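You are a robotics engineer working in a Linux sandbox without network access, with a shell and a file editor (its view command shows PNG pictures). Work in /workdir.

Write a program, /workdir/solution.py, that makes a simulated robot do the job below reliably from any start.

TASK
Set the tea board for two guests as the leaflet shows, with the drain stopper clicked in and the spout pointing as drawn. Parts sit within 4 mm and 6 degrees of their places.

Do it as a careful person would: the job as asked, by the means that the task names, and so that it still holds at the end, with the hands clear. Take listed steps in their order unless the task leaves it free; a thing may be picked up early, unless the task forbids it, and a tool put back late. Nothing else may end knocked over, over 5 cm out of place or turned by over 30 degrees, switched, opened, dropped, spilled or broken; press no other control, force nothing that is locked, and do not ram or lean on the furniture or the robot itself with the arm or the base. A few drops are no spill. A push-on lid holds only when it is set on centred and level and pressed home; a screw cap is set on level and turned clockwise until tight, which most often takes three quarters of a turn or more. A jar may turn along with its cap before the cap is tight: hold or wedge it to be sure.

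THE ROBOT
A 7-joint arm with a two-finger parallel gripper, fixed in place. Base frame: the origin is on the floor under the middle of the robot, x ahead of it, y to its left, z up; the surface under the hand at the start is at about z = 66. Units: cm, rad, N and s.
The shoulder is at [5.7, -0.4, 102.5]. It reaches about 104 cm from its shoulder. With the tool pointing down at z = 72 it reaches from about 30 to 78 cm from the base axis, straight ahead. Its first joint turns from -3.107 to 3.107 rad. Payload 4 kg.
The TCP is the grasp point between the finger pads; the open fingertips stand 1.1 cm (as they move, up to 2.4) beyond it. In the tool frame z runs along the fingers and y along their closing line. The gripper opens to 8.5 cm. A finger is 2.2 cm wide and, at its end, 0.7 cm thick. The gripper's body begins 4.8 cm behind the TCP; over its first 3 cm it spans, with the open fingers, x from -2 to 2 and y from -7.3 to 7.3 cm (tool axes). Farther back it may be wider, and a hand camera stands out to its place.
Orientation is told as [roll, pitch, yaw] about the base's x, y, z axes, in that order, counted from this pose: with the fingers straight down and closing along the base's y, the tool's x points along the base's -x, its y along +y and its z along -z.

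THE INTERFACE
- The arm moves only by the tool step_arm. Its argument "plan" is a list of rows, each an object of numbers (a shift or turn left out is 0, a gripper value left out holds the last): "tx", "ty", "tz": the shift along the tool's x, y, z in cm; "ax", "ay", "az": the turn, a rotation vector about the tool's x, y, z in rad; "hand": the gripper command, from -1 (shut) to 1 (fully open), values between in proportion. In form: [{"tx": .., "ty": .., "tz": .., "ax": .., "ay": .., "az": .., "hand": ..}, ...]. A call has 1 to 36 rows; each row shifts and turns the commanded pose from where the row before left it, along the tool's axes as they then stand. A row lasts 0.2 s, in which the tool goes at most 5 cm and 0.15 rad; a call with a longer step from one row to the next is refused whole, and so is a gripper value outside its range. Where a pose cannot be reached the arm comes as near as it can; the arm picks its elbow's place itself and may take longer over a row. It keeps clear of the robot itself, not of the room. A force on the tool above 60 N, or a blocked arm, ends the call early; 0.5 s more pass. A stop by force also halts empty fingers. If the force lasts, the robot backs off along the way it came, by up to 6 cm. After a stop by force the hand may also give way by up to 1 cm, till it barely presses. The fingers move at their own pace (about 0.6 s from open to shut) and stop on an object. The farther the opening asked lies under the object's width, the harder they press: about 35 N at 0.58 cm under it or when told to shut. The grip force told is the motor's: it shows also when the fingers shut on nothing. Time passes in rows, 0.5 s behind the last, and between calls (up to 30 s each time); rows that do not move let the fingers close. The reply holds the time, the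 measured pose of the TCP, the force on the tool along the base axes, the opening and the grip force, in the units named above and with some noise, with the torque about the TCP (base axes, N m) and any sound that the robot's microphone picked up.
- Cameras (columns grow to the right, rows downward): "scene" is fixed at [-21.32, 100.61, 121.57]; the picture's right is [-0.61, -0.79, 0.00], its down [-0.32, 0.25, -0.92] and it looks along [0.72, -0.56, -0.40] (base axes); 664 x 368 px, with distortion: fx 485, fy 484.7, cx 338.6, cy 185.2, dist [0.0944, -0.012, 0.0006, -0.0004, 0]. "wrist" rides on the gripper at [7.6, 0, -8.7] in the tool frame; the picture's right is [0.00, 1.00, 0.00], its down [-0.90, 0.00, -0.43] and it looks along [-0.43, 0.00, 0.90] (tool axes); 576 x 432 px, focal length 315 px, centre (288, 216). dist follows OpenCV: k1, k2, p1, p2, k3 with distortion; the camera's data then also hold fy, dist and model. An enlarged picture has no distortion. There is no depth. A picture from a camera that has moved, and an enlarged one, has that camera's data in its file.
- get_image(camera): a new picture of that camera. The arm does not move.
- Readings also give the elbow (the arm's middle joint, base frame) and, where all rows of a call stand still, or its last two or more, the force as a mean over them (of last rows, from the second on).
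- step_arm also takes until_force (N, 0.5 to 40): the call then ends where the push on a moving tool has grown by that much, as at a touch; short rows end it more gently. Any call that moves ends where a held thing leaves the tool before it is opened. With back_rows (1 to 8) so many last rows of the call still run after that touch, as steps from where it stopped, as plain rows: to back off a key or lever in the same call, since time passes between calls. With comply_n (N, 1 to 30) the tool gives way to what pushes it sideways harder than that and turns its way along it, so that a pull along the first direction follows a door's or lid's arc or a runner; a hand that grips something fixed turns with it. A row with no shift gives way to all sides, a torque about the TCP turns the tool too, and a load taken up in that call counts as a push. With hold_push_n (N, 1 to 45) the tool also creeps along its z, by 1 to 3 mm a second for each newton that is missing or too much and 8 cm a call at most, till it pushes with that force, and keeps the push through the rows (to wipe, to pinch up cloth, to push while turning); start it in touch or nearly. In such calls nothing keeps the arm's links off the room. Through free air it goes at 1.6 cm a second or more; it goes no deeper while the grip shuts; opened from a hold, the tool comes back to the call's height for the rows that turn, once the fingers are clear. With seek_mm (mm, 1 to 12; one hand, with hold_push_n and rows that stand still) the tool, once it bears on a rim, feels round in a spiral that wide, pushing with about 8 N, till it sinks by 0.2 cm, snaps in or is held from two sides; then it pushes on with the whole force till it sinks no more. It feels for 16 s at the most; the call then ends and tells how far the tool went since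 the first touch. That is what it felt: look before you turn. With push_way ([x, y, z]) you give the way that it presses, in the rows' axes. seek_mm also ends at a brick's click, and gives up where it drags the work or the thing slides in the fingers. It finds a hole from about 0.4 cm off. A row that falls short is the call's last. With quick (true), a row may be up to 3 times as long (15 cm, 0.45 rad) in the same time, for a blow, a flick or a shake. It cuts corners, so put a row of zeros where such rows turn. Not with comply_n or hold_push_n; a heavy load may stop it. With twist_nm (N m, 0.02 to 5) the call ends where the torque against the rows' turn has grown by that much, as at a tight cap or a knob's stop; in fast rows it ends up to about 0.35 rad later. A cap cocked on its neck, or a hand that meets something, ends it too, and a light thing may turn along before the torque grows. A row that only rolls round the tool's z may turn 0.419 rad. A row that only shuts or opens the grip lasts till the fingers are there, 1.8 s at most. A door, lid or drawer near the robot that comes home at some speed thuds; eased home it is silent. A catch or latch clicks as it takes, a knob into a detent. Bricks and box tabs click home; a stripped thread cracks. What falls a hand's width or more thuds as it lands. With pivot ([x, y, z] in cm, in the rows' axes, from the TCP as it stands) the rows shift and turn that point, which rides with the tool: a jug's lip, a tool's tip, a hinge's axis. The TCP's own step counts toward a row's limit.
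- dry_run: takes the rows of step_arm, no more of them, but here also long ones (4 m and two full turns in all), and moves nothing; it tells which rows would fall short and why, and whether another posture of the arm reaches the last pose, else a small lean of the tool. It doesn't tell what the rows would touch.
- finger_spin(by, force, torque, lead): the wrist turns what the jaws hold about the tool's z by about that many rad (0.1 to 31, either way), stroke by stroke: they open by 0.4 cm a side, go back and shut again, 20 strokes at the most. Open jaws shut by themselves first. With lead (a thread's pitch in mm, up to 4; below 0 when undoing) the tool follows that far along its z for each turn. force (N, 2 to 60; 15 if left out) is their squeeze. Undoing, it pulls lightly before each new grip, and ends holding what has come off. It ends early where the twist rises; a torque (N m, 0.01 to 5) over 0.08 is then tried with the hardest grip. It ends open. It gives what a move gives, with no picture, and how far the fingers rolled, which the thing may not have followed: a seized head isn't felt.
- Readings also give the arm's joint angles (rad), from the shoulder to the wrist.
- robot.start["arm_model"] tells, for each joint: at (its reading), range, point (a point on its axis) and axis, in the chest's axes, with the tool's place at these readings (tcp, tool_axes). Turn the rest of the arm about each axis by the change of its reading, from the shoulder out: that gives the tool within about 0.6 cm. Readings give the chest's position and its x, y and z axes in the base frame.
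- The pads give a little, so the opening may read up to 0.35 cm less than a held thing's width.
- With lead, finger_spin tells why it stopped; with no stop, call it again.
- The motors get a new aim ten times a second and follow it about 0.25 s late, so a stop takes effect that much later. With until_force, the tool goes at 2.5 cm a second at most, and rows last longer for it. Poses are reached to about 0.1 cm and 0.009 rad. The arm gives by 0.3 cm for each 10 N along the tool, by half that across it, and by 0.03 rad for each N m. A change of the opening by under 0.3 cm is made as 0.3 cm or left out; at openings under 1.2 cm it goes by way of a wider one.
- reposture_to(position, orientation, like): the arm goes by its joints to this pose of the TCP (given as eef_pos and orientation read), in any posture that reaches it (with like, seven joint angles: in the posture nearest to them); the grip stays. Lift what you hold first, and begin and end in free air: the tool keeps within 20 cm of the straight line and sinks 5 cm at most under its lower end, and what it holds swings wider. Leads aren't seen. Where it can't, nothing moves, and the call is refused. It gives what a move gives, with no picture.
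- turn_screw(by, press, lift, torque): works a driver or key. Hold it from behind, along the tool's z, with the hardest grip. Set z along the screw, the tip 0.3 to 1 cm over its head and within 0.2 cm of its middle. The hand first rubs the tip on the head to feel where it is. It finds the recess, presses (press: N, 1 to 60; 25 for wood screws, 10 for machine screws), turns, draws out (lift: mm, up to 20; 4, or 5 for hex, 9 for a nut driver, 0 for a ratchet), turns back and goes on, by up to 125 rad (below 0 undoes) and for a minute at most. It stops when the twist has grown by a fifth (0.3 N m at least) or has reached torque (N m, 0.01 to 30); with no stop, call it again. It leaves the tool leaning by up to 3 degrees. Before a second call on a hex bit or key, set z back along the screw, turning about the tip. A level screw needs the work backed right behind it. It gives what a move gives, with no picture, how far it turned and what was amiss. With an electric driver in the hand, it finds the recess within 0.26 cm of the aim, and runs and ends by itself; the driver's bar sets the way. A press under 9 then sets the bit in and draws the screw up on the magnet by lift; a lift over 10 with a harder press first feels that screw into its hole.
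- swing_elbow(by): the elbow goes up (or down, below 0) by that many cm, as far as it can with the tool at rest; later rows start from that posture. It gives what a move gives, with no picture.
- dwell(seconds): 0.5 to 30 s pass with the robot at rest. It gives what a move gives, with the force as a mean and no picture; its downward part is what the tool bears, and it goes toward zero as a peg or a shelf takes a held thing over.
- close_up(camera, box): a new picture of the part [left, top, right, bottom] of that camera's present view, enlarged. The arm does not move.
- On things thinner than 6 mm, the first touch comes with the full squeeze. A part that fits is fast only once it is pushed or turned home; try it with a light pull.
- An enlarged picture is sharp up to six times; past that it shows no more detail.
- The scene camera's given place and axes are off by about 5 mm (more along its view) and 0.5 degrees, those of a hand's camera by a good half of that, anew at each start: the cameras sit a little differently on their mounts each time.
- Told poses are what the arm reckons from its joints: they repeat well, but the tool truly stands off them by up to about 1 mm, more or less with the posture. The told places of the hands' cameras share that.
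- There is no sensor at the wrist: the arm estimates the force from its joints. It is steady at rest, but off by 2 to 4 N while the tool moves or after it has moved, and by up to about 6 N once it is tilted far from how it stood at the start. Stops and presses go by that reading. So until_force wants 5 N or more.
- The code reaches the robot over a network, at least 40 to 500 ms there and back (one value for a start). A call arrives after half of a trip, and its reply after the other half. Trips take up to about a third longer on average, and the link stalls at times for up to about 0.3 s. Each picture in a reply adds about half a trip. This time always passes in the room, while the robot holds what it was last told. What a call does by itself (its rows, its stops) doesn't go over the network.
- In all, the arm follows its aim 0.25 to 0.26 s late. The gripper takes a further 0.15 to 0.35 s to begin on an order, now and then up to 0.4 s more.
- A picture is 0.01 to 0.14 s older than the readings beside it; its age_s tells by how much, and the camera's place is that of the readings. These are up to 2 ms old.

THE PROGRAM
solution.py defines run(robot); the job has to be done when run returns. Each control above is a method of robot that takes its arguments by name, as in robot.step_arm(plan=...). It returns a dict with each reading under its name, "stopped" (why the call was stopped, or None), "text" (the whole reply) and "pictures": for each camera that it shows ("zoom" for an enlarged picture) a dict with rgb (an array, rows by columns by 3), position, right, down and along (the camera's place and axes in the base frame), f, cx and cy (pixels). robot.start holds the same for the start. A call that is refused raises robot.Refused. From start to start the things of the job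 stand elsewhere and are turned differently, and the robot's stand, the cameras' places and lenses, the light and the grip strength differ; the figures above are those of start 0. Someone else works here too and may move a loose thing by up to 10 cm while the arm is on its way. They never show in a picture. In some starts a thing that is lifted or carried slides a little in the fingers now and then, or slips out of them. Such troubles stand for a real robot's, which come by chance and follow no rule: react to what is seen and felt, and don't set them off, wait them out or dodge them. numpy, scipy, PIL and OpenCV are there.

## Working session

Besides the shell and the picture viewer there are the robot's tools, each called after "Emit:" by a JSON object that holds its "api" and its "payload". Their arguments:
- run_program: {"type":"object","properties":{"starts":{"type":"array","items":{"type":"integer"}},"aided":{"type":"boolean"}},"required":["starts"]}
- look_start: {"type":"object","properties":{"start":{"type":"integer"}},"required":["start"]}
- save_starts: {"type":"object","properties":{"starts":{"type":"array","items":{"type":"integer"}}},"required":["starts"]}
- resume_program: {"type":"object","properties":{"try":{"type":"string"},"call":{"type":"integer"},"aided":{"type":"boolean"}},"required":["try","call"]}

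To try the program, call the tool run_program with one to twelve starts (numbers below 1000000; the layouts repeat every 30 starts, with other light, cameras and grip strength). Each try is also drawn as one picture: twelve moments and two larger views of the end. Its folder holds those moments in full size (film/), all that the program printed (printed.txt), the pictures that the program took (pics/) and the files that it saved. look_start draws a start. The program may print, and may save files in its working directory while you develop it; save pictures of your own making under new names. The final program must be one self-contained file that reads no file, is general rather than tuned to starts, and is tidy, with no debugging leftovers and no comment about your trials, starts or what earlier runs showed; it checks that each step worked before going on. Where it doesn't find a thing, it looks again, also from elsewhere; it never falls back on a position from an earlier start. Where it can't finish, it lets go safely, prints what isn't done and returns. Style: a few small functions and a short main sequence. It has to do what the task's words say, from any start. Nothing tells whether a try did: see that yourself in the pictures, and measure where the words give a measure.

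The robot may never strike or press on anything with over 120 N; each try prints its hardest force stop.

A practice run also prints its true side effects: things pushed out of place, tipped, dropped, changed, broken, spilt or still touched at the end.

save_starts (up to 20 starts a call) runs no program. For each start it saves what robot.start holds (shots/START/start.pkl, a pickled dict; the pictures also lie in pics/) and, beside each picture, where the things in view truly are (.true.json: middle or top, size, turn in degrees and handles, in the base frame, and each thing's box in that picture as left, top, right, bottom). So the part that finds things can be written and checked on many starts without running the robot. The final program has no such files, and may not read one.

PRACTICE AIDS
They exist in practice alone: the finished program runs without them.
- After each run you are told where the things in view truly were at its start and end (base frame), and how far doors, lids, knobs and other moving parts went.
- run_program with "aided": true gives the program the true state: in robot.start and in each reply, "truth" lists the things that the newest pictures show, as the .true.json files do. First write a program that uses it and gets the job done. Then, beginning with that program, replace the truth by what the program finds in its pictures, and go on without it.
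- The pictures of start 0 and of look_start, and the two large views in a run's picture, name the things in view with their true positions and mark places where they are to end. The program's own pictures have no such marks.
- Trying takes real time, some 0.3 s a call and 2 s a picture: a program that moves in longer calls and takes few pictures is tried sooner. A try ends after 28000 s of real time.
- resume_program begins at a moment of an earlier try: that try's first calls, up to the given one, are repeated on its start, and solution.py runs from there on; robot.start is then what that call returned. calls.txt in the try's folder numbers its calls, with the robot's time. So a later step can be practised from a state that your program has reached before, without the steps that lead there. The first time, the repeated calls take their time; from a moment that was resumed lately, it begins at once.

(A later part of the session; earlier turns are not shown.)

```bash
cd /workdir && cat src/d_vision.py src/e_find.py
```

```text
# ---------------------------------------------------------------- pictures

class View:
    """A picture of the wrist camera, with the fingers masked out."""

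    def __init__(self, picture, hand, opening, mount):
        left, _, right = np.linalg.svd(np.c_[picture["right"], picture["down"], picture["along"]])
        self.told = frame(picture["position"], left @ right)
        self.pose = self.told @ mount
        self.focal, self.middle = picture["f"], np.array([picture["cx"], picture["cy"]]) - 0.5
        self.rgb = cv2.GaussianBlur(np.asarray(picture["rgb"], np.float32), (0, 0), 0.7)
        self.tone = np.log(self.rgb + 25)
        self.grain = np.median(np.linalg.norm(np.diff(self.tone, axis=1), axis=2))
        self.free = np.zeros(self.rgb.shape[:2], np.uint8)
        self.free[3:-3, 3:-3] = 1
        for xs, corners in finger_blocks(opening):
            hull = cv2.convexHull(self.pixels(apply(hand, block_points(xs, corners, 9))).astype(np.int32))
            cv2.fillConvexPoly(self.free, hull, 0)
            cv2.polylines(self.free, [hull], True, 0, int(self.focal / 30))

    def pixels(self, points):
        local = (points - self.pose[:3, 3]) @ self.pose[:3, :3]
        uv = self.focal * local[..., :2] / np.maximum(local[..., 2:], 1.0) + self.middle
        return np.clip(uv, -9000, 9000).astype(np.float32)

    def read(self, image, points):
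        uv = self.pixels(points)
        values = cv2.remap(image, uv.reshape(len(uv), -1, 2), None, cv2.INTER_LINEAR)
        return values.reshape(uv.shape[:-1] + image.shape[2:])

    def shows(self, points):
        return self.read(self.free, points) > 0

    def pixel_size(self, point):
        return np.linalg.norm(point - self.pose[:3, 3]) / self.focal


def colour_share(view, shape, pose, covers=()):
    """The share of the shape's spots in view that have its colour."""
    spots = apply(pose, shape.spots)
    spots = spots[view.shows(spots) & ~covered(view, spots, covers)]
    if len(spots) < 3:
        return 0.0
    red, green, blue = np.log(view.read(view.rgb, spots) + 5).T
    return COLOURS[shape.colour](red - green, green - blue, green).mean()


COLOURS = {     # tests on log(red / green), log(green / blue) and log(green)
    "black": lambda warm, yellow, light: (abs(warm) < 0.25) & (yellow < 0.4) & (light < 4.9),
    "white": lambda warm, yellow, light: (-0.19 < warm) & (warm < 0.11) & (yellow < 0.35) & (light > 3.8),
    "yellow": lambda warm, yellow, light: (-0.08 < warm) & (warm < 0.28) & (yellow > 0.18) & (light > 4.2),
    "green": lambda warm, yellow, light: (warm < -0.07) & (yellow - 2 * warm > 0.38),
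    "red": lambda warm, yellow, light: (warm > 0.2) & (yellow < warm + 0.05),
    "wood": lambda warm, yellow, light: (warm > -0.03) & (yellow < warm + 0.2),
}


# ---------------------------------------------------------------- fitting a shape to a picture

@dataclass
class Fit:
    pose: np.ndarray
    support: float          # share of the edges in view that were found, less what chance gives
    in_view: float          # share of the edges that are in view
    score: float = 0.0      # the support, less for spots of a wrong colour


class Scan:
    """The picture's edges along short lines across each of a shape's edges."""

    def __init__(self, view, edges, pose, span, covers=()):
        core, tangent = apply(pose, edges[:, :3]), edges[:, 3:6] @ pose[:3, :3].T
        across = np.cross(tangent, unit(view.pose[:3, 3] - core))
        normal = unit(across)
        points = core + edges[:, 6:7] * normal
        facing = (edges[:, 7] <= normal @ pose[:3, 2]) & (normal @ pose[:3, 2] <= edges[:, 8])
        usable = facing & view.shows(points) & (np.linalg.norm(across, axis=1) > 0.35) & ~covered(view, points, covers)
        self.count = usable.sum()
        self.in_view = self.count / facing.sum()
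        self.points, self.normal, tangent = points[usable], normal[usable], tangent[usable]
        self.slope = np.hstack([self.normal, np.cross(self.points - pose[:3, 3], self.normal)])
        self.fine = max(view.pixel_size(pose[:3, 3]), 0.035, edges[:, 0].max() / 250)
        self.step = self.fine / 2
        half = int(span / self.step) + 6
        self.offsets = self.step * np.arange(-half, half + 1)
        if self.count:
            self.find_peaks(view, tangent)

    def find_peaks(self, view, tangent):
        lines = self.points[:, None] + self.offsets[:, None] * self.normal[:, None]
        tone = sum(view.read(view.tone, lines + k * self.fine * tangent[:, None]) for k in (-1.3, 0, 1.3)) / 3
        rise = np.linalg.norm(gaussian_filter1d(tone, 0.9, axis=1, order=1), axis=2) * 2
        before, after = np.roll(rise, 1, 1), np.roll(rise, -1, 1)
        floor = 0.02 + 1.5 * view.grain
        is_peak = (rise > before) & (rise >= after) & view.shows(lines)
        self.strength = is_peak * rise ** 4 / (rise ** 4 + floor ** 4)
        bend = np.minimum(before - 2 * rise + after, -1e-6)
        self.places = self.offsets + self.step * np.clip(0.5 * (before - after) / bend, -1, 1)

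    def search(self, spread, rng):
        """The step of the pose, of about this spread, that lays most edges on peaks."""
        steps = np.zeros((1, 6))
        travel = np.sqrt(np.mean((self.slope ** 2) @ spread ** 2))
        rows = np.arange(self.count)
        for share in (1.0, 0.4, 0.15):
            blur = max(self.fine * 0.7, travel * share / 3) / self.step
            near = np.minimum(gaussian_filter1d(self.strength, blur, axis=1) * blur * 2.5, 1 + 0.1 * blur)
            tries = 1500 // len(steps)
            steps = np.vstack([steps, np.repeat(steps, tries, 0) + rng.normal(size=(tries * len(steps), 6)) * spread * share])
            index = np.rint((steps @ self.slope.T - self.offsets[0]) / self.step).astype(int)
            score = near[rows, np.clip(index, 0, len(self.offsets) - 1)].mean(1)
            score -= 0.004 * ((steps / (spread + 1e-9)) ** 2).sum(1)
            steps = steps[np.argsort(-score)[:25]]
        return steps[0]

    def pairs(self, expected):
        """For each edge the offset of the peak that goes with it, and a weight."""
        weight = self.strength * np.exp(-0.5 * ((self.places - expected[:, None]) / self.fine) ** 2)
        rows, best = np.arange(self.count), weight.argmax(1)
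        return self.places[rows, best], weight[rows, best]

    def support(self):
        found = [self.pairs(np.full(self.count, k * self.fine))[1].mean() for k in (0, -4, -3, 3, 4)]
        chance = 0.7 * np.mean(found[1:])
        return (found[0] - chance) / (1 - chance)


def fit(view, shape, guess, spread, covers=()):
    """Refines a pose; spread is its doubt in x, y, z and about these axes."""
    spread = np.array(spread, float)
    span = 2.5 * (spread[:3].max() + spread[3:].max() * shape.radius)
    scan = Scan(view, shape.edges, guess, span, covers)
    if scan.count < 12:
        return Fit(guess, 0.0, scan.in_view)
    step = scan.search(spread, np.random.default_rng(0))
    for _ in range(3):
        scan = Scan(view, shape.edges, nudged(guess, step), 0.1, covers)
        if scan.count < 12:
            return Fit(guess, 0.0, scan.in_view)
        more = np.zeros(6)
        for _ in range(3):
            offset, weight = scan.pairs(scan.slope @ more)
            weighted = scan.slope.T * weight / (2 * scan.fine) ** 2
            prior = 1 / (spread + 1e-5) ** 2
            more = np.linalg.solve(weighted @ scan.slope + np.diag(prior), weighted @ offset - prior * step)
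        step = step + more
    pose, support = nudged(guess, step), scan.support()
    return Fit(pose, support, scan.in_view, support * (0.3 + 0.7 * colour_share(view, shape, pose, covers)))


def covered(view, points, things):
    """Which of the points lie behind one of the things."""
    if not things:
        return np.zeros(len(points), bool)
    rays = points[:, None] + np.arange(0.3, 10, 0.4)[:, None] * unit(view.pose[:3, 3] - points)[:, None]
    return clearance(rays, things, floating=True).min(1) < 0


# ---------------------------------------------------------------- searching a picture

def plan_field(view, xs, ys, z):
    """Edge directions (doubled angles, as complex numbers) of the picture laid on a level plane."""
    fine_x, fine_y = (np.linspace(v[0], v[-1], 2 * len(v) - 1) for v in (xs, ys))
    points = np.stack([*np.meshgrid(fine_x, fine_y), np.full((len(fine_y), len(fine_x)), z)], -1)
    tone = view.read(view.tone, points)
    rise = cv2.Sobel(tone, -1, 1, 0) / 8 + 1j * cv2.Sobel(tone, -1, 0, 1) / 8
    free = cv2.erode(view.read(view.free, points), np.ones((3, 3), np.uint8))
    doubled = (rise ** 2).sum(2) * free
    real, imag, power = (cv2.GaussianBlur(a, (0, 0), 1.0)[::2, ::2]
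                         for a in (doubled.real, doubled.imag, np.abs(doubled)))
    around = cv2.GaussianBlur(np.sqrt(power), (0, 0), 3.0)
    return (real + 1j * imag) / (power + 0.7 * around ** 2 + (0.012 + view.grain) ** 2)


def sweep(view, shape, z, fields, count):
    """Likely upright poses of the shape on the level z, anywhere in the picture."""
    cell = 0.25 if shape.radius < 7 else 0.5 if shape.radius < 14 else 0.8
    eye, along = view.pose[:3, 3], view.pose[:3, 2]
    middle = eye + along * (z - eye[2]) / min(along[2], -0.5)
    half = int((0.9 * (eye[2] - z) * 315 / view.focal + 6) / cell)
    xs, ys = (middle[k] + cell * np.arange(-half, half + 1) for k in (0, 1))
    edges = shape.edges[(np.abs(shape.edges[:, 5]) < 0.95) & (shape.edges[:, 7] * shape.edges[:, 8] < 0)]
    edges = edges[::max(1, len(edges) // 70)]
    normal = unit(np.cross(edges[:, 3:6], UP))
    points = edges[:, :3] + edges[:, 6:7] * normal
    places, directions = points[:, 0] + 1j * points[:, 1], (normal[:, 0] - 1j * normal[:, 1]) ** 2
    levels = np.round(points[:, 2] / (2 * cell)) * 2 * cell + z
    pad = int(22 / cell) if cell > 0.5 else int(13 / cell)
    for level in set(levels) - {key[1] for key in fields if key[0] == cell}:
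        fields[cell, level] = np.pad(plan_field(view, xs, ys, level).astype(np.complex64), pad + 12)
    size = len(xs)
    best, best_yaw = np.full((size, size), -1.0, np.float32), np.zeros((size, size))
    turns = max(1, int(shape.period * shape.radius / (2.2 * cell)))
    for yaw in np.arange(turns) * shape.period / turns:
        cells, total = places * np.exp(1j * yaw) / cell, np.zeros((size, size), np.complex64)
        for at, direction, level in zip(cells, directions.astype(np.complex64), levels):
            row, column = pad + 12 + round(at.imag), pad + 12 + round(at.real)
            total += fields[cell, level][row:row + size, column:column + size] * direction
        score = (total * np.exp(-2j * yaw)).real / len(cells)
        best_yaw[score > best] = yaw
        best = np.maximum(best, score)
    rows, columns = np.nonzero((best == maximum_filter(best, 7)) & (best > 0.08))
    order = np.argsort(-best[rows, columns])[:count]
    return [upright(xs[c], ys[r], z, best_yaw[r, c]) for r, c in zip(rows[order], columns[order])], cell


def detect(view, kind, z, fields):
    """Fits of what may be things of this kind that stand on the level z."""
    shape, fits = SHAPES[kind], []
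    guesses, cell = sweep(view, shape, z, fields, 8)
    for guess in guesses:
        if colour_share(view, shape, guess) < 0.3:
            continue
        spread = (cell, cell, shape.rise, 0, 0, 1.3 * cell / shape.radius * (shape.period > 0))
        fits.append(fit(view, shape, guess, spread))
    return fits


def fit_board(view, pose):
    """The board's fit in a view of a camera that has not been checked yet."""
    fits = [fit(view, SHAPES["board"], pose, (shift, shift, shift, 0.005, 0.005, 0.01)) for shift in (0.2, 0.5, 1.0)]
    return max(fits, key=lambda seen: seen.support)


def calibrate(views, board):
    """The camera's true seat on its mount and the board's pose, from views of the board."""
    pairs = []
    for view in views:
        seen = fit_board(view, board)
        if seen.support > SHAPES["board"].least and seen.in_view > 0.5:
            scan = Scan(view, SHAPES["board"].edges, seen.pose, 0.1)
            offset, weight = scan.pairs(np.zeros(scan.count))
            rays = apply(np.linalg.inv(view.pose), scan.points + offset[:, None] * scan.normal)
            planes = scan.normal @ view.pose[:3, :3]
            planes = unit(planes - unit(rays) * (planes * unit(rays)).sum(1, keepdims=True))
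            pairs.append((view.told, apply(np.linalg.inv(seen.pose), scan.points), planes * weight[:, None]))
    if len(pairs) < 3:
        raise Trouble("the board was not seen well enough to check the camera")
    start = upright(*board[:2, 3], TABLE_Z, yaw_of(board))
    doubt = np.array([0.3, 0.3, 0.3, 0.005, 0.005, 0.005, 5, 5, 0.04, 1])

    def poses(x):
        return nudged(np.eye(4), x[:6]), nudged(start, np.r_[x[6:9], 0, 0, x[9]])

    def misses(x):
        mount, pose = poses(x)
        return np.concatenate([(apply(np.linalg.inv(told @ mount) @ pose, points) * planes).sum(1) / 0.3
                               for told, points, planes in pairs] + [x / doubt])

    return poses(least_squares(misses, np.zeros(10), x_scale=doubt).x)


# ---------------------------------------------------------------- telling things from look-alikes

HALF_TURN = upright(0, 0, 0, np.pi)


def attest(views, thing, covers):
    """Sets the thing's pose to what the views show; tells how well they agree that it is there."""
    shape = thing.shape
    shift = max(0.25, shape.rise)
    spread = (shift, shift, shape.rise, 0, 0, 0.3 / shape.radius * (shape.period > 0))
    fits = [(fit(view, shape, thing.pose, spread, covers), view) for view in views]
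    fits = [(seen, view) for seen, view in fits if seen.in_view > 0.4]
    if not fits:
        return 0.0
    weights = np.array([(seen.in_view * 0.13 / view.pixel_size(thing.pose[:3, 3])) ** 2 for seen, view in fits])
    scores = np.array([max(seen.score, 0.01) for seen, _ in fits])
    steps = [np.r_[seen.pose[:2, 3] - thing.pose[:2, 3], 0, 0, 0, wrap(yaw_of(seen.pose) - yaw_of(thing.pose))]
             for seen, _ in fits]
    thing.pose = nudged(thing.pose, np.average(steps, axis=0, weights=weights * scores ** 2))
    return weights @ scores / (weights.sum() + 0.1)


def alike(a, b):
    turn = wrap(yaw_of(a.pose) - yaw_of(b.pose), a.shape.period or 1e-6)
    return a.kind == b.kind and apart(a.pose, b.pose) < 0.6 and abs(turn) * a.shape.radius < 0.8


def overlaps(thing, others):
    return (clearance(thing.points() + 0.3 * UP, others).min() < -0.5
            or any(clearance(other.pose[:3, 3] + 0.5 * UP, [thing], True) < 0 for other in others))


def sightings(views, kinds, levels, known):
    """Things of these kinds that seem to stand on these levels, with their scores, best first."""
    fits = []
    for view, z in product(views, levels):
        fields = {}
        fits += [(seen, kind, z) for kind in kinds for seen in detect(view, kind, z, fields)]
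    found = []
    for seen, kind, z in sorted(fits, key=lambda one: -one[0].score * one[0].in_view):
        thing = Thing(kind, upright(*seen.pose[:2, 3], z, yaw_of(seen.pose)))
        if seen.support > 0.28 and seen.in_view > 0.4 and not overlaps(thing, known):
            if not any(alike(thing, other) and other.pose[2, 3] == z for other in found):
                found += [thing] + [Thing(kind, thing.pose @ HALF_TURN)] * (thing.shape.period == TAU)
    return sorted([(attest(views, thing, known), thing) for thing in found], key=lambda one: -one[0])


def find(views, kinds, known, levels=(TABLE_Z,)):
    """The best attested thing for each of the kinds, as far as the views show one beside those known."""
    wanted, things = list(kinds), []
    for score, thing in sightings(views, dict.fromkeys(kinds), levels, known):
        if score > thing.shape.least and thing.kind in wanted and not overlaps(thing, things):
            wanted.remove(thing.kind)
            things.append(thing)
    return things
```

```bash
cd /workdir && cat src/f_arm.py src/g_grasp.py src/h_scene.py
```

```text
# ---------------------------------------------------------------- the arm

SHOULDER = np.array([6.0, 0.0, 102.5])
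UPPER_ARM, FOREARM, HAND_LENGTH = 42.08, 31.43, 30.95
FINGERS_DOWN = np.diag([-1.0, 1.0, -1.0])
LONGEST_REACH = 72.6        # from the shoulder to the wrist, with the elbow still a little bent
LOOSE_TOP = TABLE_Z + 6.6   # no loose part stands higher


def hand_axes(azimuth, tilt):
    """The hand with its camera toward the azimuth and its fingers leaning that way by tilt."""
    return Rotation.from_euler("yz", [tilt, azimuth + np.pi]).as_matrix() @ FINGERS_DOWN


def wrist_of(hand):
    return hand[..., :3, 3] - HAND_LENGTH * hand[..., :3, 2] - SHOULDER


def heading_of(point):
    return np.arctan2(point[1] - SHOULDER[1], point[0] - SHOULDER[0])


def on_table(heading, radius):
    return np.array([SHOULDER[0] + radius * np.cos(heading), SHOULDER[1] + radius * np.sin(heading), TABLE_Z])


def strain(hands):
    """How awkward these hand poses are with the elbow up; infinite where they are out of reach."""
    wrist = wrist_of(hands)
    reach = np.linalg.norm(wrist, axis=1)
    elbow = np.arccos(np.clip((reach ** 2 - UPPER_ARM ** 2 - FOREARM ** 2) / (2 * UPPER_ARM * FOREARM), -1, 1))
    pitch = np.arcsin(wrist[:, 2] / reach) - np.arcsin(np.minimum(UPPER_ARM * np.sin(elbow) / reach, 1))
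    heading = np.arctan2(wrist[:, 1], wrist[:, 0])
    forearm = Rotation.from_euler("yz", np.c_[np.pi / 2 - pitch, heading]).as_matrix()
    local = np.swapaxes(forearm, 1, 2) @ hands[:, :3, :3]
    bend = np.arccos(np.clip(local[:, 2, 2], -1, 1))
    swivel = np.arctan2(local[:, 1, 2], local[:, 0, 2])
    twist = np.arctan2(-local[:, 2, 1], local[:, 2, 0])
    turn = wrap(np.arctan2(hands[:, 0, 1], -hands[:, 1, 1]) - heading)
    cost = (6 * np.maximum(0.65 - elbow, 0) + 0.12 * np.minimum(twist ** 2, 2 + turn ** 2) + 0.1 * swivel ** 2
            + 4 * np.maximum(0.3 - bend, 0) + 3 * np.maximum(bend - 1.7, 0))
    fits = (reach < LONGEST_REACH) & (elbow < 2.35) & (bend < 1.95) & (abs(turn) < 2.7)
    return np.where(fits & ((abs(twist) < 2.75) | (abs(swivel) > 2)), cost, np.inf)


def drawn_in(hand):
    """The pose, moved level toward the shoulder if it is too far out."""
    wrist = wrist_of(hand)
    radius = np.hypot(*wrist[:2])
    excess = max(0.0, radius - np.sqrt(LONGEST_REACH ** 2 - wrist[2] ** 2))
    return shifted(hand, -excess / radius * wrist * (1, 1, 0))


def arc(start, end, pull):
    """Poses from start to end round the shoulder, pulled in halfway, that never overwind the wrist."""
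    ends = []
    for hand in (start, end):
        wrist = wrist_of(hand)
        heading, azimuth = np.arctan2(wrist[1], wrist[0]), np.arctan2(hand[0, 1], -hand[1, 1])
        rest = Rotation.from_matrix(hand_axes(azimuth, 0).T @ hand[:3, :3]).as_rotvec()
        ends.append(np.r_[heading, np.hypot(*wrist[:2]), hand[2, 3], wrap(azimuth - heading), rest])
    change = ends[1] - ends[0]
    length = np.linalg.norm(change[:3] * (70, 1, 1)) + 2 * pull + 20 * np.linalg.norm(change[4:])
    count = 1 + int(max(length / 4.2, (abs(change[0] + change[3]) + np.linalg.norm(change[4:])) / 0.135))
    poses = []
    for share in np.linspace(0, 1, count + 1):
        heading, radius, z, turn, *rest = ends[0] + share * change
        radius -= pull * np.sin(np.pi * share)
        axes = hand_axes(heading + turn, 0) @ Rotation.from_rotvec(rest).as_matrix()
        x, y, _ = SHOULDER + radius * np.array([np.cos(heading), np.sin(heading), 0]) + HAND_LENGTH * axes[:, 2]
        poses.append(drawn_in(frame((x, y, z), axes)))
    return poses


def route(start, end, body, things):
    """The lowest way from start up, across and down to end on which the body's points stay clear."""
    def raised(hand, level):
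        return shifted(hand, UP * max(0.0, level - apply(hand, body)[:, 2].min()))

    for lift, pull in sorted(product(range(0, 28, 2), (0, 8, 16)), key=lambda way: way[0] + way[1] / 2):
        level = LOOSE_TOP + 1.5 + lift
        poses = arc(raised(start, level), raised(end, level), pull)
        points = np.array([apply(hand, body) for hand in poses])
        if points[..., 2].min() > LOOSE_TOP + 1 and clearance(points, things).min() > 2:
            return poses + [end]
    raise Trouble("there is no clear way for the hand")


def rows_along(start, poses, stride):
    rows = []
    for last, goal in zip([start] + poses, poses):
        axes, shift = last[:3, :3], goal[:3, 3] - last[:3, 3]
        turn = Rotation.from_matrix(axes.T @ goal[:3, :3]).as_rotvec()
        count = int(np.ceil(max(np.linalg.norm(shift), np.linalg.norm(turn) * 32) / stride - 1e-3))
        for _ in range(count):
            step = np.r_[shift @ axes, turn] / count
            rows.append(dict(zip(("tx", "ty", "tz", "ax", "ay", "az"), step.tolist())))
            axes = axes @ Rotation.from_rotvec(turn / count).as_matrix()
    return rows or [{}]


class Arm:
    def __init__(self, robot):
        self.robot, self.snaps = robot, 0
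        self.grasp = None       # while a part is held
        self.note(robot.start)

    def note(self, reply):
        axes = Rotation.from_euler("xyz", reply["orientation"]).as_matrix() @ FINGERS_DOWN
        self.pose, self.opening = frame(reply["eef_pos"], axes), reply["gripper_width"]
        self.snaps += any(sound in str(reply.get("heard")) for sound in ("snap", "click"))
        if self.grasp:
            self.grasp.part.pose = self.pose @ np.linalg.inv(self.grasp.hand)

    def step(self, rows, **options):
        """Runs the rows; tells whether they were stopped."""
        reply, grasp = self.robot.step_arm(plan=rows, **options), self.grasp
        self.note(reply)
        if grasp and (self.opening < grasp.grip.width - 0.6 or "left the tool" in str(reply["stopped"])):
            self.grasp = None
            self.set_opening(grasp.grip.width + RELEASE_GAP)
            raise Lost(grasp.part, "slipped out of the fingers")
        return bool(reply["stopped"])

    def arrives(self, poses, stride, **options):
        """Goes through the poses; tells whether it got to the last without a stop."""
        rows = rows_along(self.pose, poses, stride)
        for first in range(0, len(rows), 36):
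            if self.step(rows[first:first + 36], **options):
                return False
        return np.linalg.norm(self.pose[:3, 3] - poses[-1][:3, 3]) < 1

    def follow(self, poses, stride=4.7):
        if not self.arrives(poses, stride):
            raise Trouble("the hand did not get where it was sent")

    def rise(self, height, stride=1.5):
        self.arrives([drawn_in(shifted(self.pose, UP * height))], stride)

    def touch(self, goal, force=6):
        """Creeps toward the goal; tells whether it met something on the way."""
        return not self.arrives([goal], 0.15, until_force=force)

    def set_opening(self, width):
        if abs(width - self.opening) > 0.15:
            self.step([{"hand": float(np.clip(2 * width / FULL_OPENING - 1, -1, 1))}])

    def reposture(self, hand):
        """Goes there by the joints, to the posture with the elbow up; tells whether it could."""
        wrist = wrist_of(hand)
        try:
            self.note(self.robot.reposture_to(
                position=hand[:3, 3].tolist(),
                orientation=Rotation.from_matrix(hand[:3, :3] @ FINGERS_DOWN).as_euler("xyz").tolist(),
                like=[float(np.arctan2(wrist[1], wrist[0])), 0.5, 0, 1.4, 0, 1.0, 0]))
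        except self.robot.Refused:
            return False
        return True

    def unwind(self):
        """Gets the joints off their ends: rises, and goes by the joints to an easy posture."""
        for _ in range(8):
            if self.pose[2, 3] < TABLE_Z + 28:
                self.rise(TABLE_Z + 30 - self.pose[2, 3], 3)
        heading = heading_of(self.pose[:3, 3])
        self.reposture(frame(on_table(heading, 48) + 32 * UP, hand_axes(heading, 0.2)))


# ---------------------------------------------------------------- choosing a grasp

TILTS = (0, 0.15, 0.3, 0.45, 0.58, 0.7, 0.79, 0.88, 0.97, -0.15, -0.3, -0.45, -0.6)
ALL_TURNS = np.arange(36) * TAU / 36
GAPS = ((1.8, 0.0), (1.1, 1.0), (0.7, 4.0))     # of the open fingers over the part's width, and its cost


@dataclass
class Grasp:
    cost: float
    part: Thing
    grip: Grip
    hand: np.ndarray        # its pose in the part's frame
    opening: float
    origin: np.ndarray = None       # the part's pose when it was picked up


def hand_on_part(grip, turn, tilt):
    """The hand's pose in the part's frame, with the pads' lowest corner near the gripped spot."""
    axes, sin = hand_axes(turn, tilt), np.sin(tilt)
    depth = (grip.height - grip.lowest - (1.1 - 0.6 * abs(sin)) * abs(sin)) / np.cos(tilt)
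    return frame((0, grip.y, grip.height) + axes @ (0.6 * sin, 0, min(depth, 1.6) - fingertip(grip.width)), axes)


def pose_costs(hands, opening, things):
    """Strain plus crowding for each hand pose, from which the hand must also be able to rise."""
    lifted = hands.copy()
    lifted[:, 2, 3] += 6
    costs = np.maximum(strain(hands), strain(lifted))
    usable = np.isfinite(costs)
    points = np.swapaxes(hands[usable, :3, :3] @ hand_points(opening).T + hands[usable, :3, 3:], 1, 2)
    for thing in things:
        near = points[:, points[..., 2].min(0, initial=999) < thing.pose[2, 3] + thing.shape.height + 1.5]
        if near.size and apart(thing.pose, hands[0]) < thing.shape.radius + 32:
            gap = clearance(near, [thing]).min(1)
            costs[usable] += np.where(gap < 0.12, np.inf, 2.5 * np.maximum(1.3 - gap, 0) ** 2)
    return costs


def like_turns(period):
    return np.arange(0, TAU - 0.01, period) if period else ALL_TURNS


def choose_grasp(part, target, period, things):
    """The best grasp for getting the part to the target, whose yaw repeats with the period."""
    best = Grasp(np.inf, part, None, None, None)
    others = [thing for thing in things if thing is not part]
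    for grip, tilt in product(part.shape.grips, TILTS):
        if abs(tilt) > grip.max_tilt or grip.cost + 2.5 * tilt ** 2 > best.cost:
            continue
        turns = ALL_TURNS + (grip.turn or 0)
        hands = np.array([hand_on_part(grip, turn, tilt) for turn in turns])
        there = pose_costs(target @ hands, grip.width + RELEASE_GAP, others)
        there = np.min([np.roll(there, round(turn / ALL_TURNS[1])) for turn in like_turns(period)], 0)
        every = 1 if grip.turn is None else len(turns) // 2
        for gap, extra in GAPS:
            opening = min(grip.width + gap, FULL_OPENING)
            costs = pose_costs(part.pose @ hands[::every], opening, things) + there[::every]
            costs += grip.cost + extra + 2.5 * tilt ** 2 + 0.5 * abs(tilt)
            if costs.min() < best.cost:
                best = Grasp(costs.min(), part, grip, hands[::every][costs.argmin()], opening)
    return best


def choose_release(grasp, target, period, things):
    """The target, turned by the multiple of the period that suits the hand best."""
    others = [thing for thing in things if thing is not grasp.part]
    targets = np.array([target @ upright(0, 0, 0, turn) for turn in like_turns(period)])
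    costs = pose_costs(targets @ grasp.hand, grasp.grip.width + RELEASE_GAP, others)
    return targets[costs.argmin()]


# ---------------------------------------------------------------- the things on the table

class Scene:
    """The things on the table as they were last seen, and the arm that looks at them."""

    def __init__(self, arm):
        self.arm, self.mount, self.things, self.board = arm, np.eye(4), [], None
        self.spots = []     # on the table, where parts stood at first

    def travel(self, goal):
        """Takes the hand, and what it holds, over everything to a pose in free air."""
        arm = self.arm
        body, things = hand_points(arm.opening), self.things
        if arm.grasp:
            body = np.vstack([body, apply(np.linalg.inv(arm.pose), arm.grasp.part.points())])
            things = self.without(arm.grasp.part)
        stride = 2.3 if arm.grasp else 4.7
        if not arm.arrives(route(arm.pose, drawn_in(goal), body, things), stride):
            arm.unwind()
            arm.follow(route(arm.pose, drawn_in(goal), body, things), stride)

    def look(self):
        picture = self.arm.robot.get_image(camera="wrist")["pictures"]["wrist"]
        return View(picture, self.arm.pose, self.arm.opening, self.mount)

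    def look_from(self, hand):
        """A view from this pose of the empty hand, or from as much higher as keeps it clear."""
        while clearance(apply(drawn_in(hand), hand_points(FULL_OPENING)), self.things).min() < 3:
            hand = shifted(hand, UP * 2)
        self.travel(hand)
        self.arm.set_opening(FULL_OPENING)
        return self.look()

    def views_from(self, hands):
        return [self.look_from(hand) for hand in hands]

    def without(self, thing):
        """All things but this one and what stands on it."""
        return [other for other in self.things if not rests_on(other, thing)]

    def move(self, thing, pose):
        """Notes a thing's new pose; what stands on it goes along."""
        change = pose @ np.linalg.inv(thing.pose)
        for other in self.things:
            if rests_on(other, thing):
                other.pose = change @ other.pose

    def fit(self, view, thing, shift, rise=0.03, lean=0.0, turned=np.eye(4)):
        """The thing's fit near its noted pose, with these doubts about its place, height and lean."""
        turn = min(shift / thing.shape.radius, 0.1) if thing.shape.period else 0
        covers = [other for other in self.things
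                  if other is not thing and apart(other.pose, thing.pose) < thing.shape.radius + other.shape.radius + 8]
        return fit(view, thing.shape, thing.pose @ turned, (shift, shift, rise, lean, lean, turn), covers)

    def best_fit(self, view, thing, doubts):
        """The fit with the least of the doubts, unless a greater one gives a clearly better fit."""
        best = self.fit(view, thing, *doubts[0])
        for doubt in doubts[1:]:
            seen = self.fit(view, thing, *doubt)
            if seen.support > best.support + 0.12:
                best = seen
        return best

    def measure(self, view, thing):
        """Updates the pose of a standing thing, unless the view hides it."""
        seen = self.best_fit(view, thing, [(0.15,), (0.6,)])
        if seen.in_view < 0.28:
            return
        if seen.support < thing.shape.least and thing.shape.grips:
            seen = self.fit(view, thing, 0.4, 0.4, 0.06)
        if seen.support < thing.shape.least:
            raise Lost(thing, "is not where it was")
        self.move(thing, seen.pose)
        if thing.kind in ("teapot", "tortoise") and not self.arm.grasp:
            reverse = self.fit(view, thing, 0.15, turned=HALF_TURN)
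            if reverse.score > seen.score + 0.03 and min(seen.in_view, reverse.in_view) > 0.75:
                self.move(thing, reverse.pose)

    def measure_held(self, view):
        """Updates how the held part lies in the hand."""
        grasp, sway = self.arm.grasp, self.arm.grasp.grip.sway
        seen = self.best_fit(view, grasp.part, [(0.1, 0.08, 0.01), (0.3, 0.4, 0.3 * sway), (0.5, 0.7, sway)])
        if seen.support < 0.8 * grasp.part.shape.least:
            raise Trouble(f"the {grasp.part.kind} cannot be made out in the hand")
        grasp.part.pose, grasp.hand = seen.pose, np.linalg.inv(seen.pose) @ self.arm.pose


def rests_on(thing, base):
    return thing is base or (thing.base is not None and rests_on(thing.base, base))
```

```bash
cd /workdir && cat src/i_survey.py src/j_steps.py src/z_main.py
```

```text
# ---------------------------------------------------------------- looking for things

def over(point, turn, height, tilt=None):
    """The hand, turned so far from straight out, with its camera on the point from this height."""
    azimuth = heading_of(point) + turn
    tilt = tilt or np.clip((np.hypot(*(point - SHOULDER)[:2]) - 45) / 65 * np.cos(turn), 0.2, 0.8)
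    axes, back = hand_axes(azimuth, tilt), np.tan(tilt - 0.34) * np.array([np.cos(azimuth), np.sin(azimuth), 0])
    return frame(point + height * (UP - back) - axes @ CAMERA_PLACE, axes)


def beside(point, height):
    """Hand poses that see the point from its left, from above and from its right."""
    hand = over(point, 0, height)
    return [shifted(hand, side * height * hand[:3, 1]) for side in (-0.3, 0, 0.3)]


def fan(scene, turns):
    """Hand poses that overlook the table, near and far, at these turns from the board."""
    headings = heading_of(scene.board.pose[:3, 3]) + np.array(turns)
    return [over(on_table(heading, radius), 0, 42)
            for radius, order in ((50, headings), (78, headings[::-1])) for heading in order]


def find_board(scene):
    """Finds the board and the leaflet from high up; gives the views."""
    def overview(heading):
        return over(on_table(heading, 82), 0, 56, 0.82)

    arm, views = scene.arm, []
    arm.rise(max(0, TABLE_Z + 38 - arm.pose[2, 3]), 4)
    for heading in (0.15, 0.5, -0.2):
        if arm.reposture(overview(heading)):
            break
    for headings in ((0.15, 0.5, 0.85), (1.2, 0.65, 0.3, -0.2), (-0.6, -1.1, 1.6, 2.0)):
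        views += scene.views_from(map(overview, headings))
        things = {thing.kind: thing for thing in find(views, ["board", "leaflet"], [])}
        if len(things) == 2:
            scene.board, scene.things = things["board"], list(things.values())
            return views
    raise Trouble("the board and its leaflet were not found")


def check_camera(scene, views):
    """Corrects the camera's seat and the views by the board, and settles on which side its drain is."""
    for _ in range(3):
        scene.mount, pose = calibrate(views, scene.board.pose)
        for view in views:
            view.pose = view.told @ scene.mount
        scene.board.pose = max((pose, pose @ HALF_TURN), key=lambda one: sum(fit_board(v, one).score for v in views[:3]))


def survey(scene, kinds):
    """Finds the board, checks the camera against it, and finds a part for each of the kinds."""
    far, board = find_board(scene), scene.board
    near = scene.views_from(over(board.pose[:3, 3], turn, height) for turn, height in ((-1.7, 38), (0, 32), (1.7, 38)))
    near += scene.views_from(fan(scene, (0.3, -0.05, -0.4, -0.75)))
    check_camera(scene, near + far)
    parts = find(near, kinds, scene.things)
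    scene.things += parts
    scene.spots = [part.pose[:3, 3].copy() for part in parts]
    for kind in dict.fromkeys(kinds):
        for _ in range(kinds.count(kind) - sum(part.kind == kind for part in parts)):
            part = Thing(kind, board.pose)
            part.pose = search(scene, part)
            scene.things.append(part)


def search(scene, thing):
    """The pose of a thing that is not where it was noted; looks there first, then all around."""
    spot = np.r_[thing.pose[:2, 3], TABLE_Z]
    levels = {TABLE_Z}
    if clearance(spot, [scene.board]) < 8 and thing is not scene.board:
        levels |= {TABLE_Z + 2.15, TABLE_Z + 5.5}
    if thing.base:
        levels.add(thing.pose[2, 3])
    known = [other for other in scene.without(thing) if other is not thing.base]
    for hands in (beside(spot, 32), beside(spot, 45), fan(scene, (0.9, 0.55, 0.15, -0.2, -0.55, -0.9, -1.25))):
        found = find(scene.views_from(hands), [thing.kind], known, levels)
        if found:
            return found[0].pose
    raise Trouble(f"the {thing.kind} was not found")


def relocate(scene, thing):
    scene.move(thing, turned_toward(search(scene, thing), thing.pose, thing.shape.period))
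    if thing.base and clearance(thing.pose[:3, 3], [thing.base]) > 0.5:
        thing.base = None


def strays(scene, view, part):
    """Updates the other loose parts in view; gives those that are not where they were."""
    missing = []
    for thing in scene.without(part):
        if thing.shape.grips and not thing.base:
            seen = scene.fit(view, thing, 0.25)
            if seen.in_view > 0.7 and seen.support > thing.shape.least + 0.15:
                scene.move(thing, seen.pose)
            elif seen.in_view > 0.5 and seen.score < thing.shape.least - 0.15:
                missing.append(thing)
    return missing


# ---------------------------------------------------------------- handling one part

@dataclass(eq=False)
class Place:
    kind: str
    spot: tuple             # in the frame of what the part stands on
    on: "Place" = None      # None is the board
    slack: float = 0.25     # how far over its seat the part may stand when it is let go
    part: Thing = None
    filled: bool = False

    def base(self, scene):
        return self.on.part if self.on else scene.board

    def drawn(self, scene):
        """The pose that the leaflet gives it on the board."""
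        return (self.on.drawn(scene) if self.on else scene.board.pose) @ frame(self.spot)

    def pose(self, scene):
        """The seat on what the part stands on, a little toward the drawn pose."""
        base = self.base(scene).pose
        seat = apply(base, self.spot)
        toward = np.clip(self.drawn(scene)[:3, 3] - seat, -0.25, 0.25) * (0.25, 0.25, 0)
        return upright(*(seat + toward), yaw_of(base))


def viewpoint(hand):
    """Where the hand looks from at what it grips in this pose."""
    return shifted(hand, -11 * hand[:3, 2])


def best_grasp(scene, place):
    """The best grasp of a part for the place, and the period of the yaws that it can be set down with."""
    parts = [place.part] if place.part else [thing for thing in scene.things
                                             if thing.kind == place.kind and not thing.base]
    for period in (SHAPES[place.kind].period, 0):
        grasps = [choose_grasp(part, place.pose(scene), period, scene.things) for part in parts]
        grasp = min(grasps, key=lambda one: one.cost)
        if grasp.hand is not None:
            break
    return grasp, period


def approach(scene, place):
    """Goes over a part for the place, till it is seen to stand where its grasp was chosen for."""
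    checked = set()
    for _ in range(6):
        grasp, period = best_grasp(scene, place)
        part, planned = grasp.part, grasp.part.pose
        if grasp.hand is None:
            draw_nearer(scene, part)
            continue
        view = scene.look_from(viewpoint(part.pose @ grasp.hand))
        scene.measure(view, part)
        missing = [thing for thing in strays(scene, view, part) if thing not in checked]
        for thing in missing:
            relocate(scene, thing)
        checked.update(missing)
        if not missing and stayed(planned, part.pose):
            return grasp, period
    raise Trouble(f"the {place.kind} could not be made out")


def stayed(before, after):
    return apart(before, after) < 0.5 and abs(wrap(yaw_of(after) - yaw_of(before))) < 0.2


def pick_up(scene, grasp):
    arm, part, planned = scene.arm, grasp.part, grasp.part.pose
    hand = planned @ grasp.hand
    arm.set_opening(grasp.opening)
    arm.follow([drawn_in(shifted(hand, UP * (arm.pose[2, 3] - hand[2, 3]))),
                shifted(hand, UP * (part.shape.height - grasp.grip.lowest + 1.5))], 3)
    scene.measure(scene.look(), part)
    if not stayed(planned, part.pose):
        raise Trouble(f"the {part.kind} has moved")
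    hand = part.pose @ grasp.hand
    above = shifted(hand, UP * (part.shape.height - grasp.grip.lowest + 0.8))
    if not arm.arrives([above, hand], 0.5, until_force=10):
        raise Trouble(f"the fingers met something on their way to the {part.kind}")
    arm.set_opening(0)
    if abs(arm.opening - grasp.grip.width) > 0.45:
        arm.set_opening(grasp.opening)
        raise Lost(part, "did not come between the fingers")
    held = np.linalg.inv(arm.pose) @ part.pose
    held[1, 3] = np.linalg.inv(grasp.hand)[1, 3]
    grasp.hand, grasp.origin, part.base, arm.grasp = np.linalg.inv(held), part.pose, None, grasp
    arm.rise(3, 0.8)


def line_up(scene, place, period):
    """Brings the held part over its place, by sight of both; gives the pose that it is to get."""
    arm, grasp = scene.arm, scene.arm.grasp
    target = choose_release(grasp, place.pose(scene), period, scene.things)
    scene.travel(shifted(target, UP * 3) @ grasp.hand)
    for _ in range(3):
        view = scene.look()
        scene.measure_held(view)
        scene.measure(view, place.base(scene))
        target = turned_toward(place.pose(scene), target, period)
        if apart(target, grasp.part.pose) < 0.4 and lean_of(grasp.part.pose) < 0.04:
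            break
        arm.follow([shifted(target, UP * 3) @ grasp.hand], 1.5)
    return target


def tip_in(scene, target):
    """Dips the grate's outer corner into the board, slides it home there and levels it."""
    arm, axes = scene.arm, scene.board.pose[:3, :3]
    signs = np.sign([(target[:3, 3] - scene.board.pose[:3, 3]) @ axes[:, 0], (SHOULDER - target[:3, 3]) @ axes[:, 1], 0])
    way, corner = axes @ signs, axes @ (signs * (7.25, 9.5, 0))
    downhill = unit(axes @ (signs * (9.5, 7.25, 0)))
    tipped = nudged(target, np.r_[UP * 1.15, np.cross(UP, downhill) * 0.85 / (corner @ downhill)])
    poses = [shifted(tipped, UP * 1.2 - 0.3 * way), shifted(tipped, -0.3 * way), shifted(tipped, 0.2 * way),
             shifted(target, UP * 0.3 + 0.2 * way)]
    arm.follow([pose @ arm.grasp.hand for pose in poses], 0.2)


def lower(scene, target, slack):
    """Lowers the held part till it bears on something; tells whether that is at the target."""
    arm, grasp = scene.arm, scene.arm.grasp
    if grasp.part.kind == "grate" and abs(wrap(yaw_of(target) - yaw_of(scene.board.pose), np.pi)) < 0.02:
        tip_in(scene, target)
    else:
        arm.follow([shifted(target, UP * 1.1) @ grasp.hand], 0.8)
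        arm.follow([shifted(target, UP * 0.8) @ grasp.hand], 0.15)
    for _ in range(2):
        if not arm.touch(shifted(arm.pose, UP * (target[2, 3] - 1 - grasp.part.pose[2, 3]))):
            raise Trouble(f"nothing was felt under the {grasp.part.kind}")
        if grasp.part.pose[2, 3] < target[2, 3] + slack:
            return True
    return False


def let_go(arm):
    """Opens the fingers a little and lifts them clear of the part."""
    part, arm.grasp = arm.grasp.part, None
    part.pose = upright(*part.pose[:3, 3], yaw_of(part.pose))
    arm.set_opening(min(arm.opening + RELEASE_GAP, FULL_OPENING))
    arm.follow([drawn_in(shifted(arm.pose, UP * height)) for height in (0.5, 1.2, 2.2, 3.4, 4.6)], 1.5)


def set_down(scene, place, period):
    """Sets the held part in its place; gives a view of it there."""
    arm, part = scene.arm, scene.arm.grasp.part
    for last in (False, False, True):
        target = line_up(scene, place, period)
        if lower(scene, target, place.slack if period == part.shape.period else 2) or last:
            break
        arm.rise(2, 0.8)
    hand = arm.pose
    let_go(arm)
    place.part, part.base, part.pose[2, 3] = part, place.base(scene), target[2, 3]
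    return scene.look_from(viewpoint(hand))


def error_of(part, target):
    """How far the part is noted to be from the target; 1 is 4 mm or 6 degrees."""
    turn = wrap(yaw_of(part.pose) - yaw_of(target), part.shape.period) if part.shape.period else 0
    shift = np.linalg.norm((part.pose[:3, 3] - target[:3, 3]) * (1, 1, 0.6))
    return max(shift / 0.4, abs(turn) / 0.105, lean_of(part.pose) / 0.06)


def sits_right(scene, place, view, tolerance):
    """Measures a part that was set down against the board."""
    part = place.part
    scene.measure(view, scene.board)
    scene.measure(view, part)
    part.pose = turned_toward(part.pose, place.pose(scene), part.shape.period)
    return error_of(part, place.pose(scene)) < tolerance


def press_home(scene, stopper):
    """Presses the stopper with the shut fingertips till it snaps in."""
    arm, snaps = scene.arm, scene.arm.snaps
    hand = fingertip_pose(apply(stopper.pose, UP * stopper.shape.height), scene.things)
    arm.set_opening(0)
    scene.travel(shifted(hand, UP * 1))
    arm.touch(shifted(hand, -UP * 0.6))
    for force in (28, 35, 42):
        if arm.snaps == snaps:
            arm.step([{}] * 15, hold_push_n=force, push_way=(-UP @ arm.pose[:3, :3]).tolist())
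    arm.rise(3, 0.5)
    arm.rise(4)
    return arm.snaps > snaps


def fingertip_pose(point, things):
    """The easiest hand pose that has the shut fingertips' lowest edge on this point."""
    hands, tilts = [], []
    for tilt, azimuth in product(TILTS[:7], heading_of(point) + np.array([0, -0.6, 0.6])):
        axes = hand_axes(azimuth, tilt)
        hands.append(frame(point + axes @ (min(1.1, 5 * tilt), 0, -fingertip(0)), axes))
        tilts.append(tilt)
    hands = np.array(hands)
    costs = pose_costs(np.array([shifted(hand, UP * 0.7) for hand in hands]), 0, things) + 3 * np.array(tilts)
    if not np.isfinite(costs.min()):
        raise Trouble("a fingertip cannot get there")
    return hands[costs.argmin()]


def draw_nearer(scene, part):
    """Draws a coaster that cannot be gripped toward the robot, with a fingertip in one of its hollows."""
    if part.kind != "coaster":
        raise Trouble(f"the {part.kind} cannot be gripped where it stands")
    arm, others = scene.arm, [thing for thing in scene.things if thing is not part]
    pulls = [-5 * np.array([np.cos(a), np.sin(a), 0]) for a in heading_of(part.pose[:3, 3]) + np.array([0, -0.5, 0.5])]
    pull = max(pulls, key=lambda way: min(clearance(part.points() + way, others).min(), 2))
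    hollow = max(apply(part.pose, [(-2.7, 0, 0.95), (2.7, 0, 0.95)]), key=lambda point: point @ pull)
    hand = fingertip_pose(hollow + 0.3 * unit(pull), others)
    arm.set_opening(0)
    scene.travel(shifted(hand, UP * 1.5))
    arm.touch(shifted(hand, -UP * 0.5))
    arm.arrives([shifted(arm.pose, UP * 0.05 + pull)], 0.4, until_force=10)
    arm.rise(4)
    part.pose = shifted(part.pose, pull)
    relocate(scene, part)


def free_hand(scene):
    """Gets the hand clear; a part that it still holds goes back where it was picked up."""
    arm, grasp = scene.arm, scene.arm.grasp
    arm.rise(4, 0.8)
    if grasp:
        scene.travel(shifted(grasp.origin, UP * 3) @ grasp.hand)
        arm.touch(shifted(grasp.origin, -UP * 0.5) @ grasp.hand)
        let_go(arm)
        grasp.part.pose = grasp.origin


def fill(scene, place):
    """Gets a part into the place, with further tries where a step goes wrong, unless its base has moved."""
    trouble = None
    for tolerance in (0.5, 0.5, 0.6, 0.7, 0.8, 0.8, 0.8):
        try:
            if trouble:
                free_hand(scene)
            if isinstance(trouble, Lost):
                relocate(scene, trouble.thing)
            if place.on and error_of(place.on.part, place.on.drawn(scene)) > 1.2:
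                place.on.filled = False
                return
            grasp, period = approach(scene, place)
            if not (grasp.part.base and sits_right(scene, place, scene.look(), 0.7 * tolerance)):
                pick_up(scene, grasp)
                if not sits_right(scene, place, set_down(scene, place, period), tolerance):
                    raise Trouble(f"the {place.kind} does not sit right")
            if place.kind == "stopper" and not press_home(scene, place.part):
                raise Trouble("the stopper did not click in")
            place.filled = True
            return
        except Trouble as newest:
            print(newest)
            trouble = newest
    raise Trouble(f"the {place.kind} could not be set in its place")


def set_aside(scene, place):
    """Takes the part out of its place, to a free spot on the table within easy reach."""
    spot = max(scene.spots, key=lambda one: min(clearance(one, scene.things), 9) - abs(np.hypot(*one[:2]) - 58) / 10)
    place.filled = False
    fill(scene, Place(place.kind, apply(np.linalg.inv(scene.board.pose), spot), part=place.part))


# ---------------------------------------------------------------- the job

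def leaflet_places():
    """The leaflet's steps in their order; x runs to the right and y to the back of the board."""
    teapot, pitcher = Place("teapot", (-7.5, 5.2, 5.5)), Place("pitcher", (4.0, 5.5, 5.5))
    coasters = [Place("coaster", (x, -5.6, 5.5)) for x in (-7.3, 7.3)]
    return [Place("stopper", (*DRAIN, 2.15), slack=0.6),
            Place("grate", (-7.3, 0, 4.55)), Place("grate", (7.3, 0, 4.55)),
            teapot, Place("tortoise", (11.3, 5.5, 5.5)), pitcher,
            Place("lid", (0, 0, 4.3), teapot), Place("sieve", (0, 0, 5.0), pitcher),
            *coasters,
            *[Place(kind, (x, 0, 0.92), coaster)
              for kind, x in (("wide cup", 2.7), ("tall cup", -2.7)) for coaster in coasters]]


def seen_in_place(scene, place, views):
    part = place.part
    score = attest(views, part, [thing for thing in scene.things if thing is not part])
    return score > part.shape.least and error_of(part, place.drawn(scene)) < 0.9


def look_over(scene, places):
    """Opens the places whose parts are not seen in them, from afar or from near, and the places under those."""
    views = scene.views_from(beside(scene.board.pose[:3, 3], 32))
    attest(views, scene.board, scene.without(scene.board))
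    for place in places:
        if place.kind in ("stopper", "grate", "pitcher", "coaster") or seen_in_place(scene, place, views):
            continue
        if not seen_in_place(scene, place, scene.views_from(beside(place.part.pose[:3, 3], 24))):
            print(f"the {place.kind} has left its place")
            place.filled = (place.on or place).filled = False


def lay_out(scene, places):
    """Fills the open places in their order, till a look over the board finds none open."""
    for _ in range(2 * len(places)):
        place = next((place for place in places if not place.filled), None)
        if place is None:
            return
        for top in places:
            if top.on is place and top.part and top.part.base is place.part:
                set_aside(scene, top)
        fill(scene, place)
        if all(place.filled for place in places):
            look_over(scene, places)


def run(robot):
    scene, places = Scene(Arm(robot)), leaflet_places()
    try:
        survey(scene, [place.kind for place in places])
        lay_out(scene, places)
    except (Trouble, robot.Refused) as trouble:
        print(trouble)
        with suppress(Trouble, robot.Refused):
            free_hand(scene)
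    if not all(place.filled for place in places):
        print("not done:", ", ".join(place.kind for place in places if not place.filled))
```

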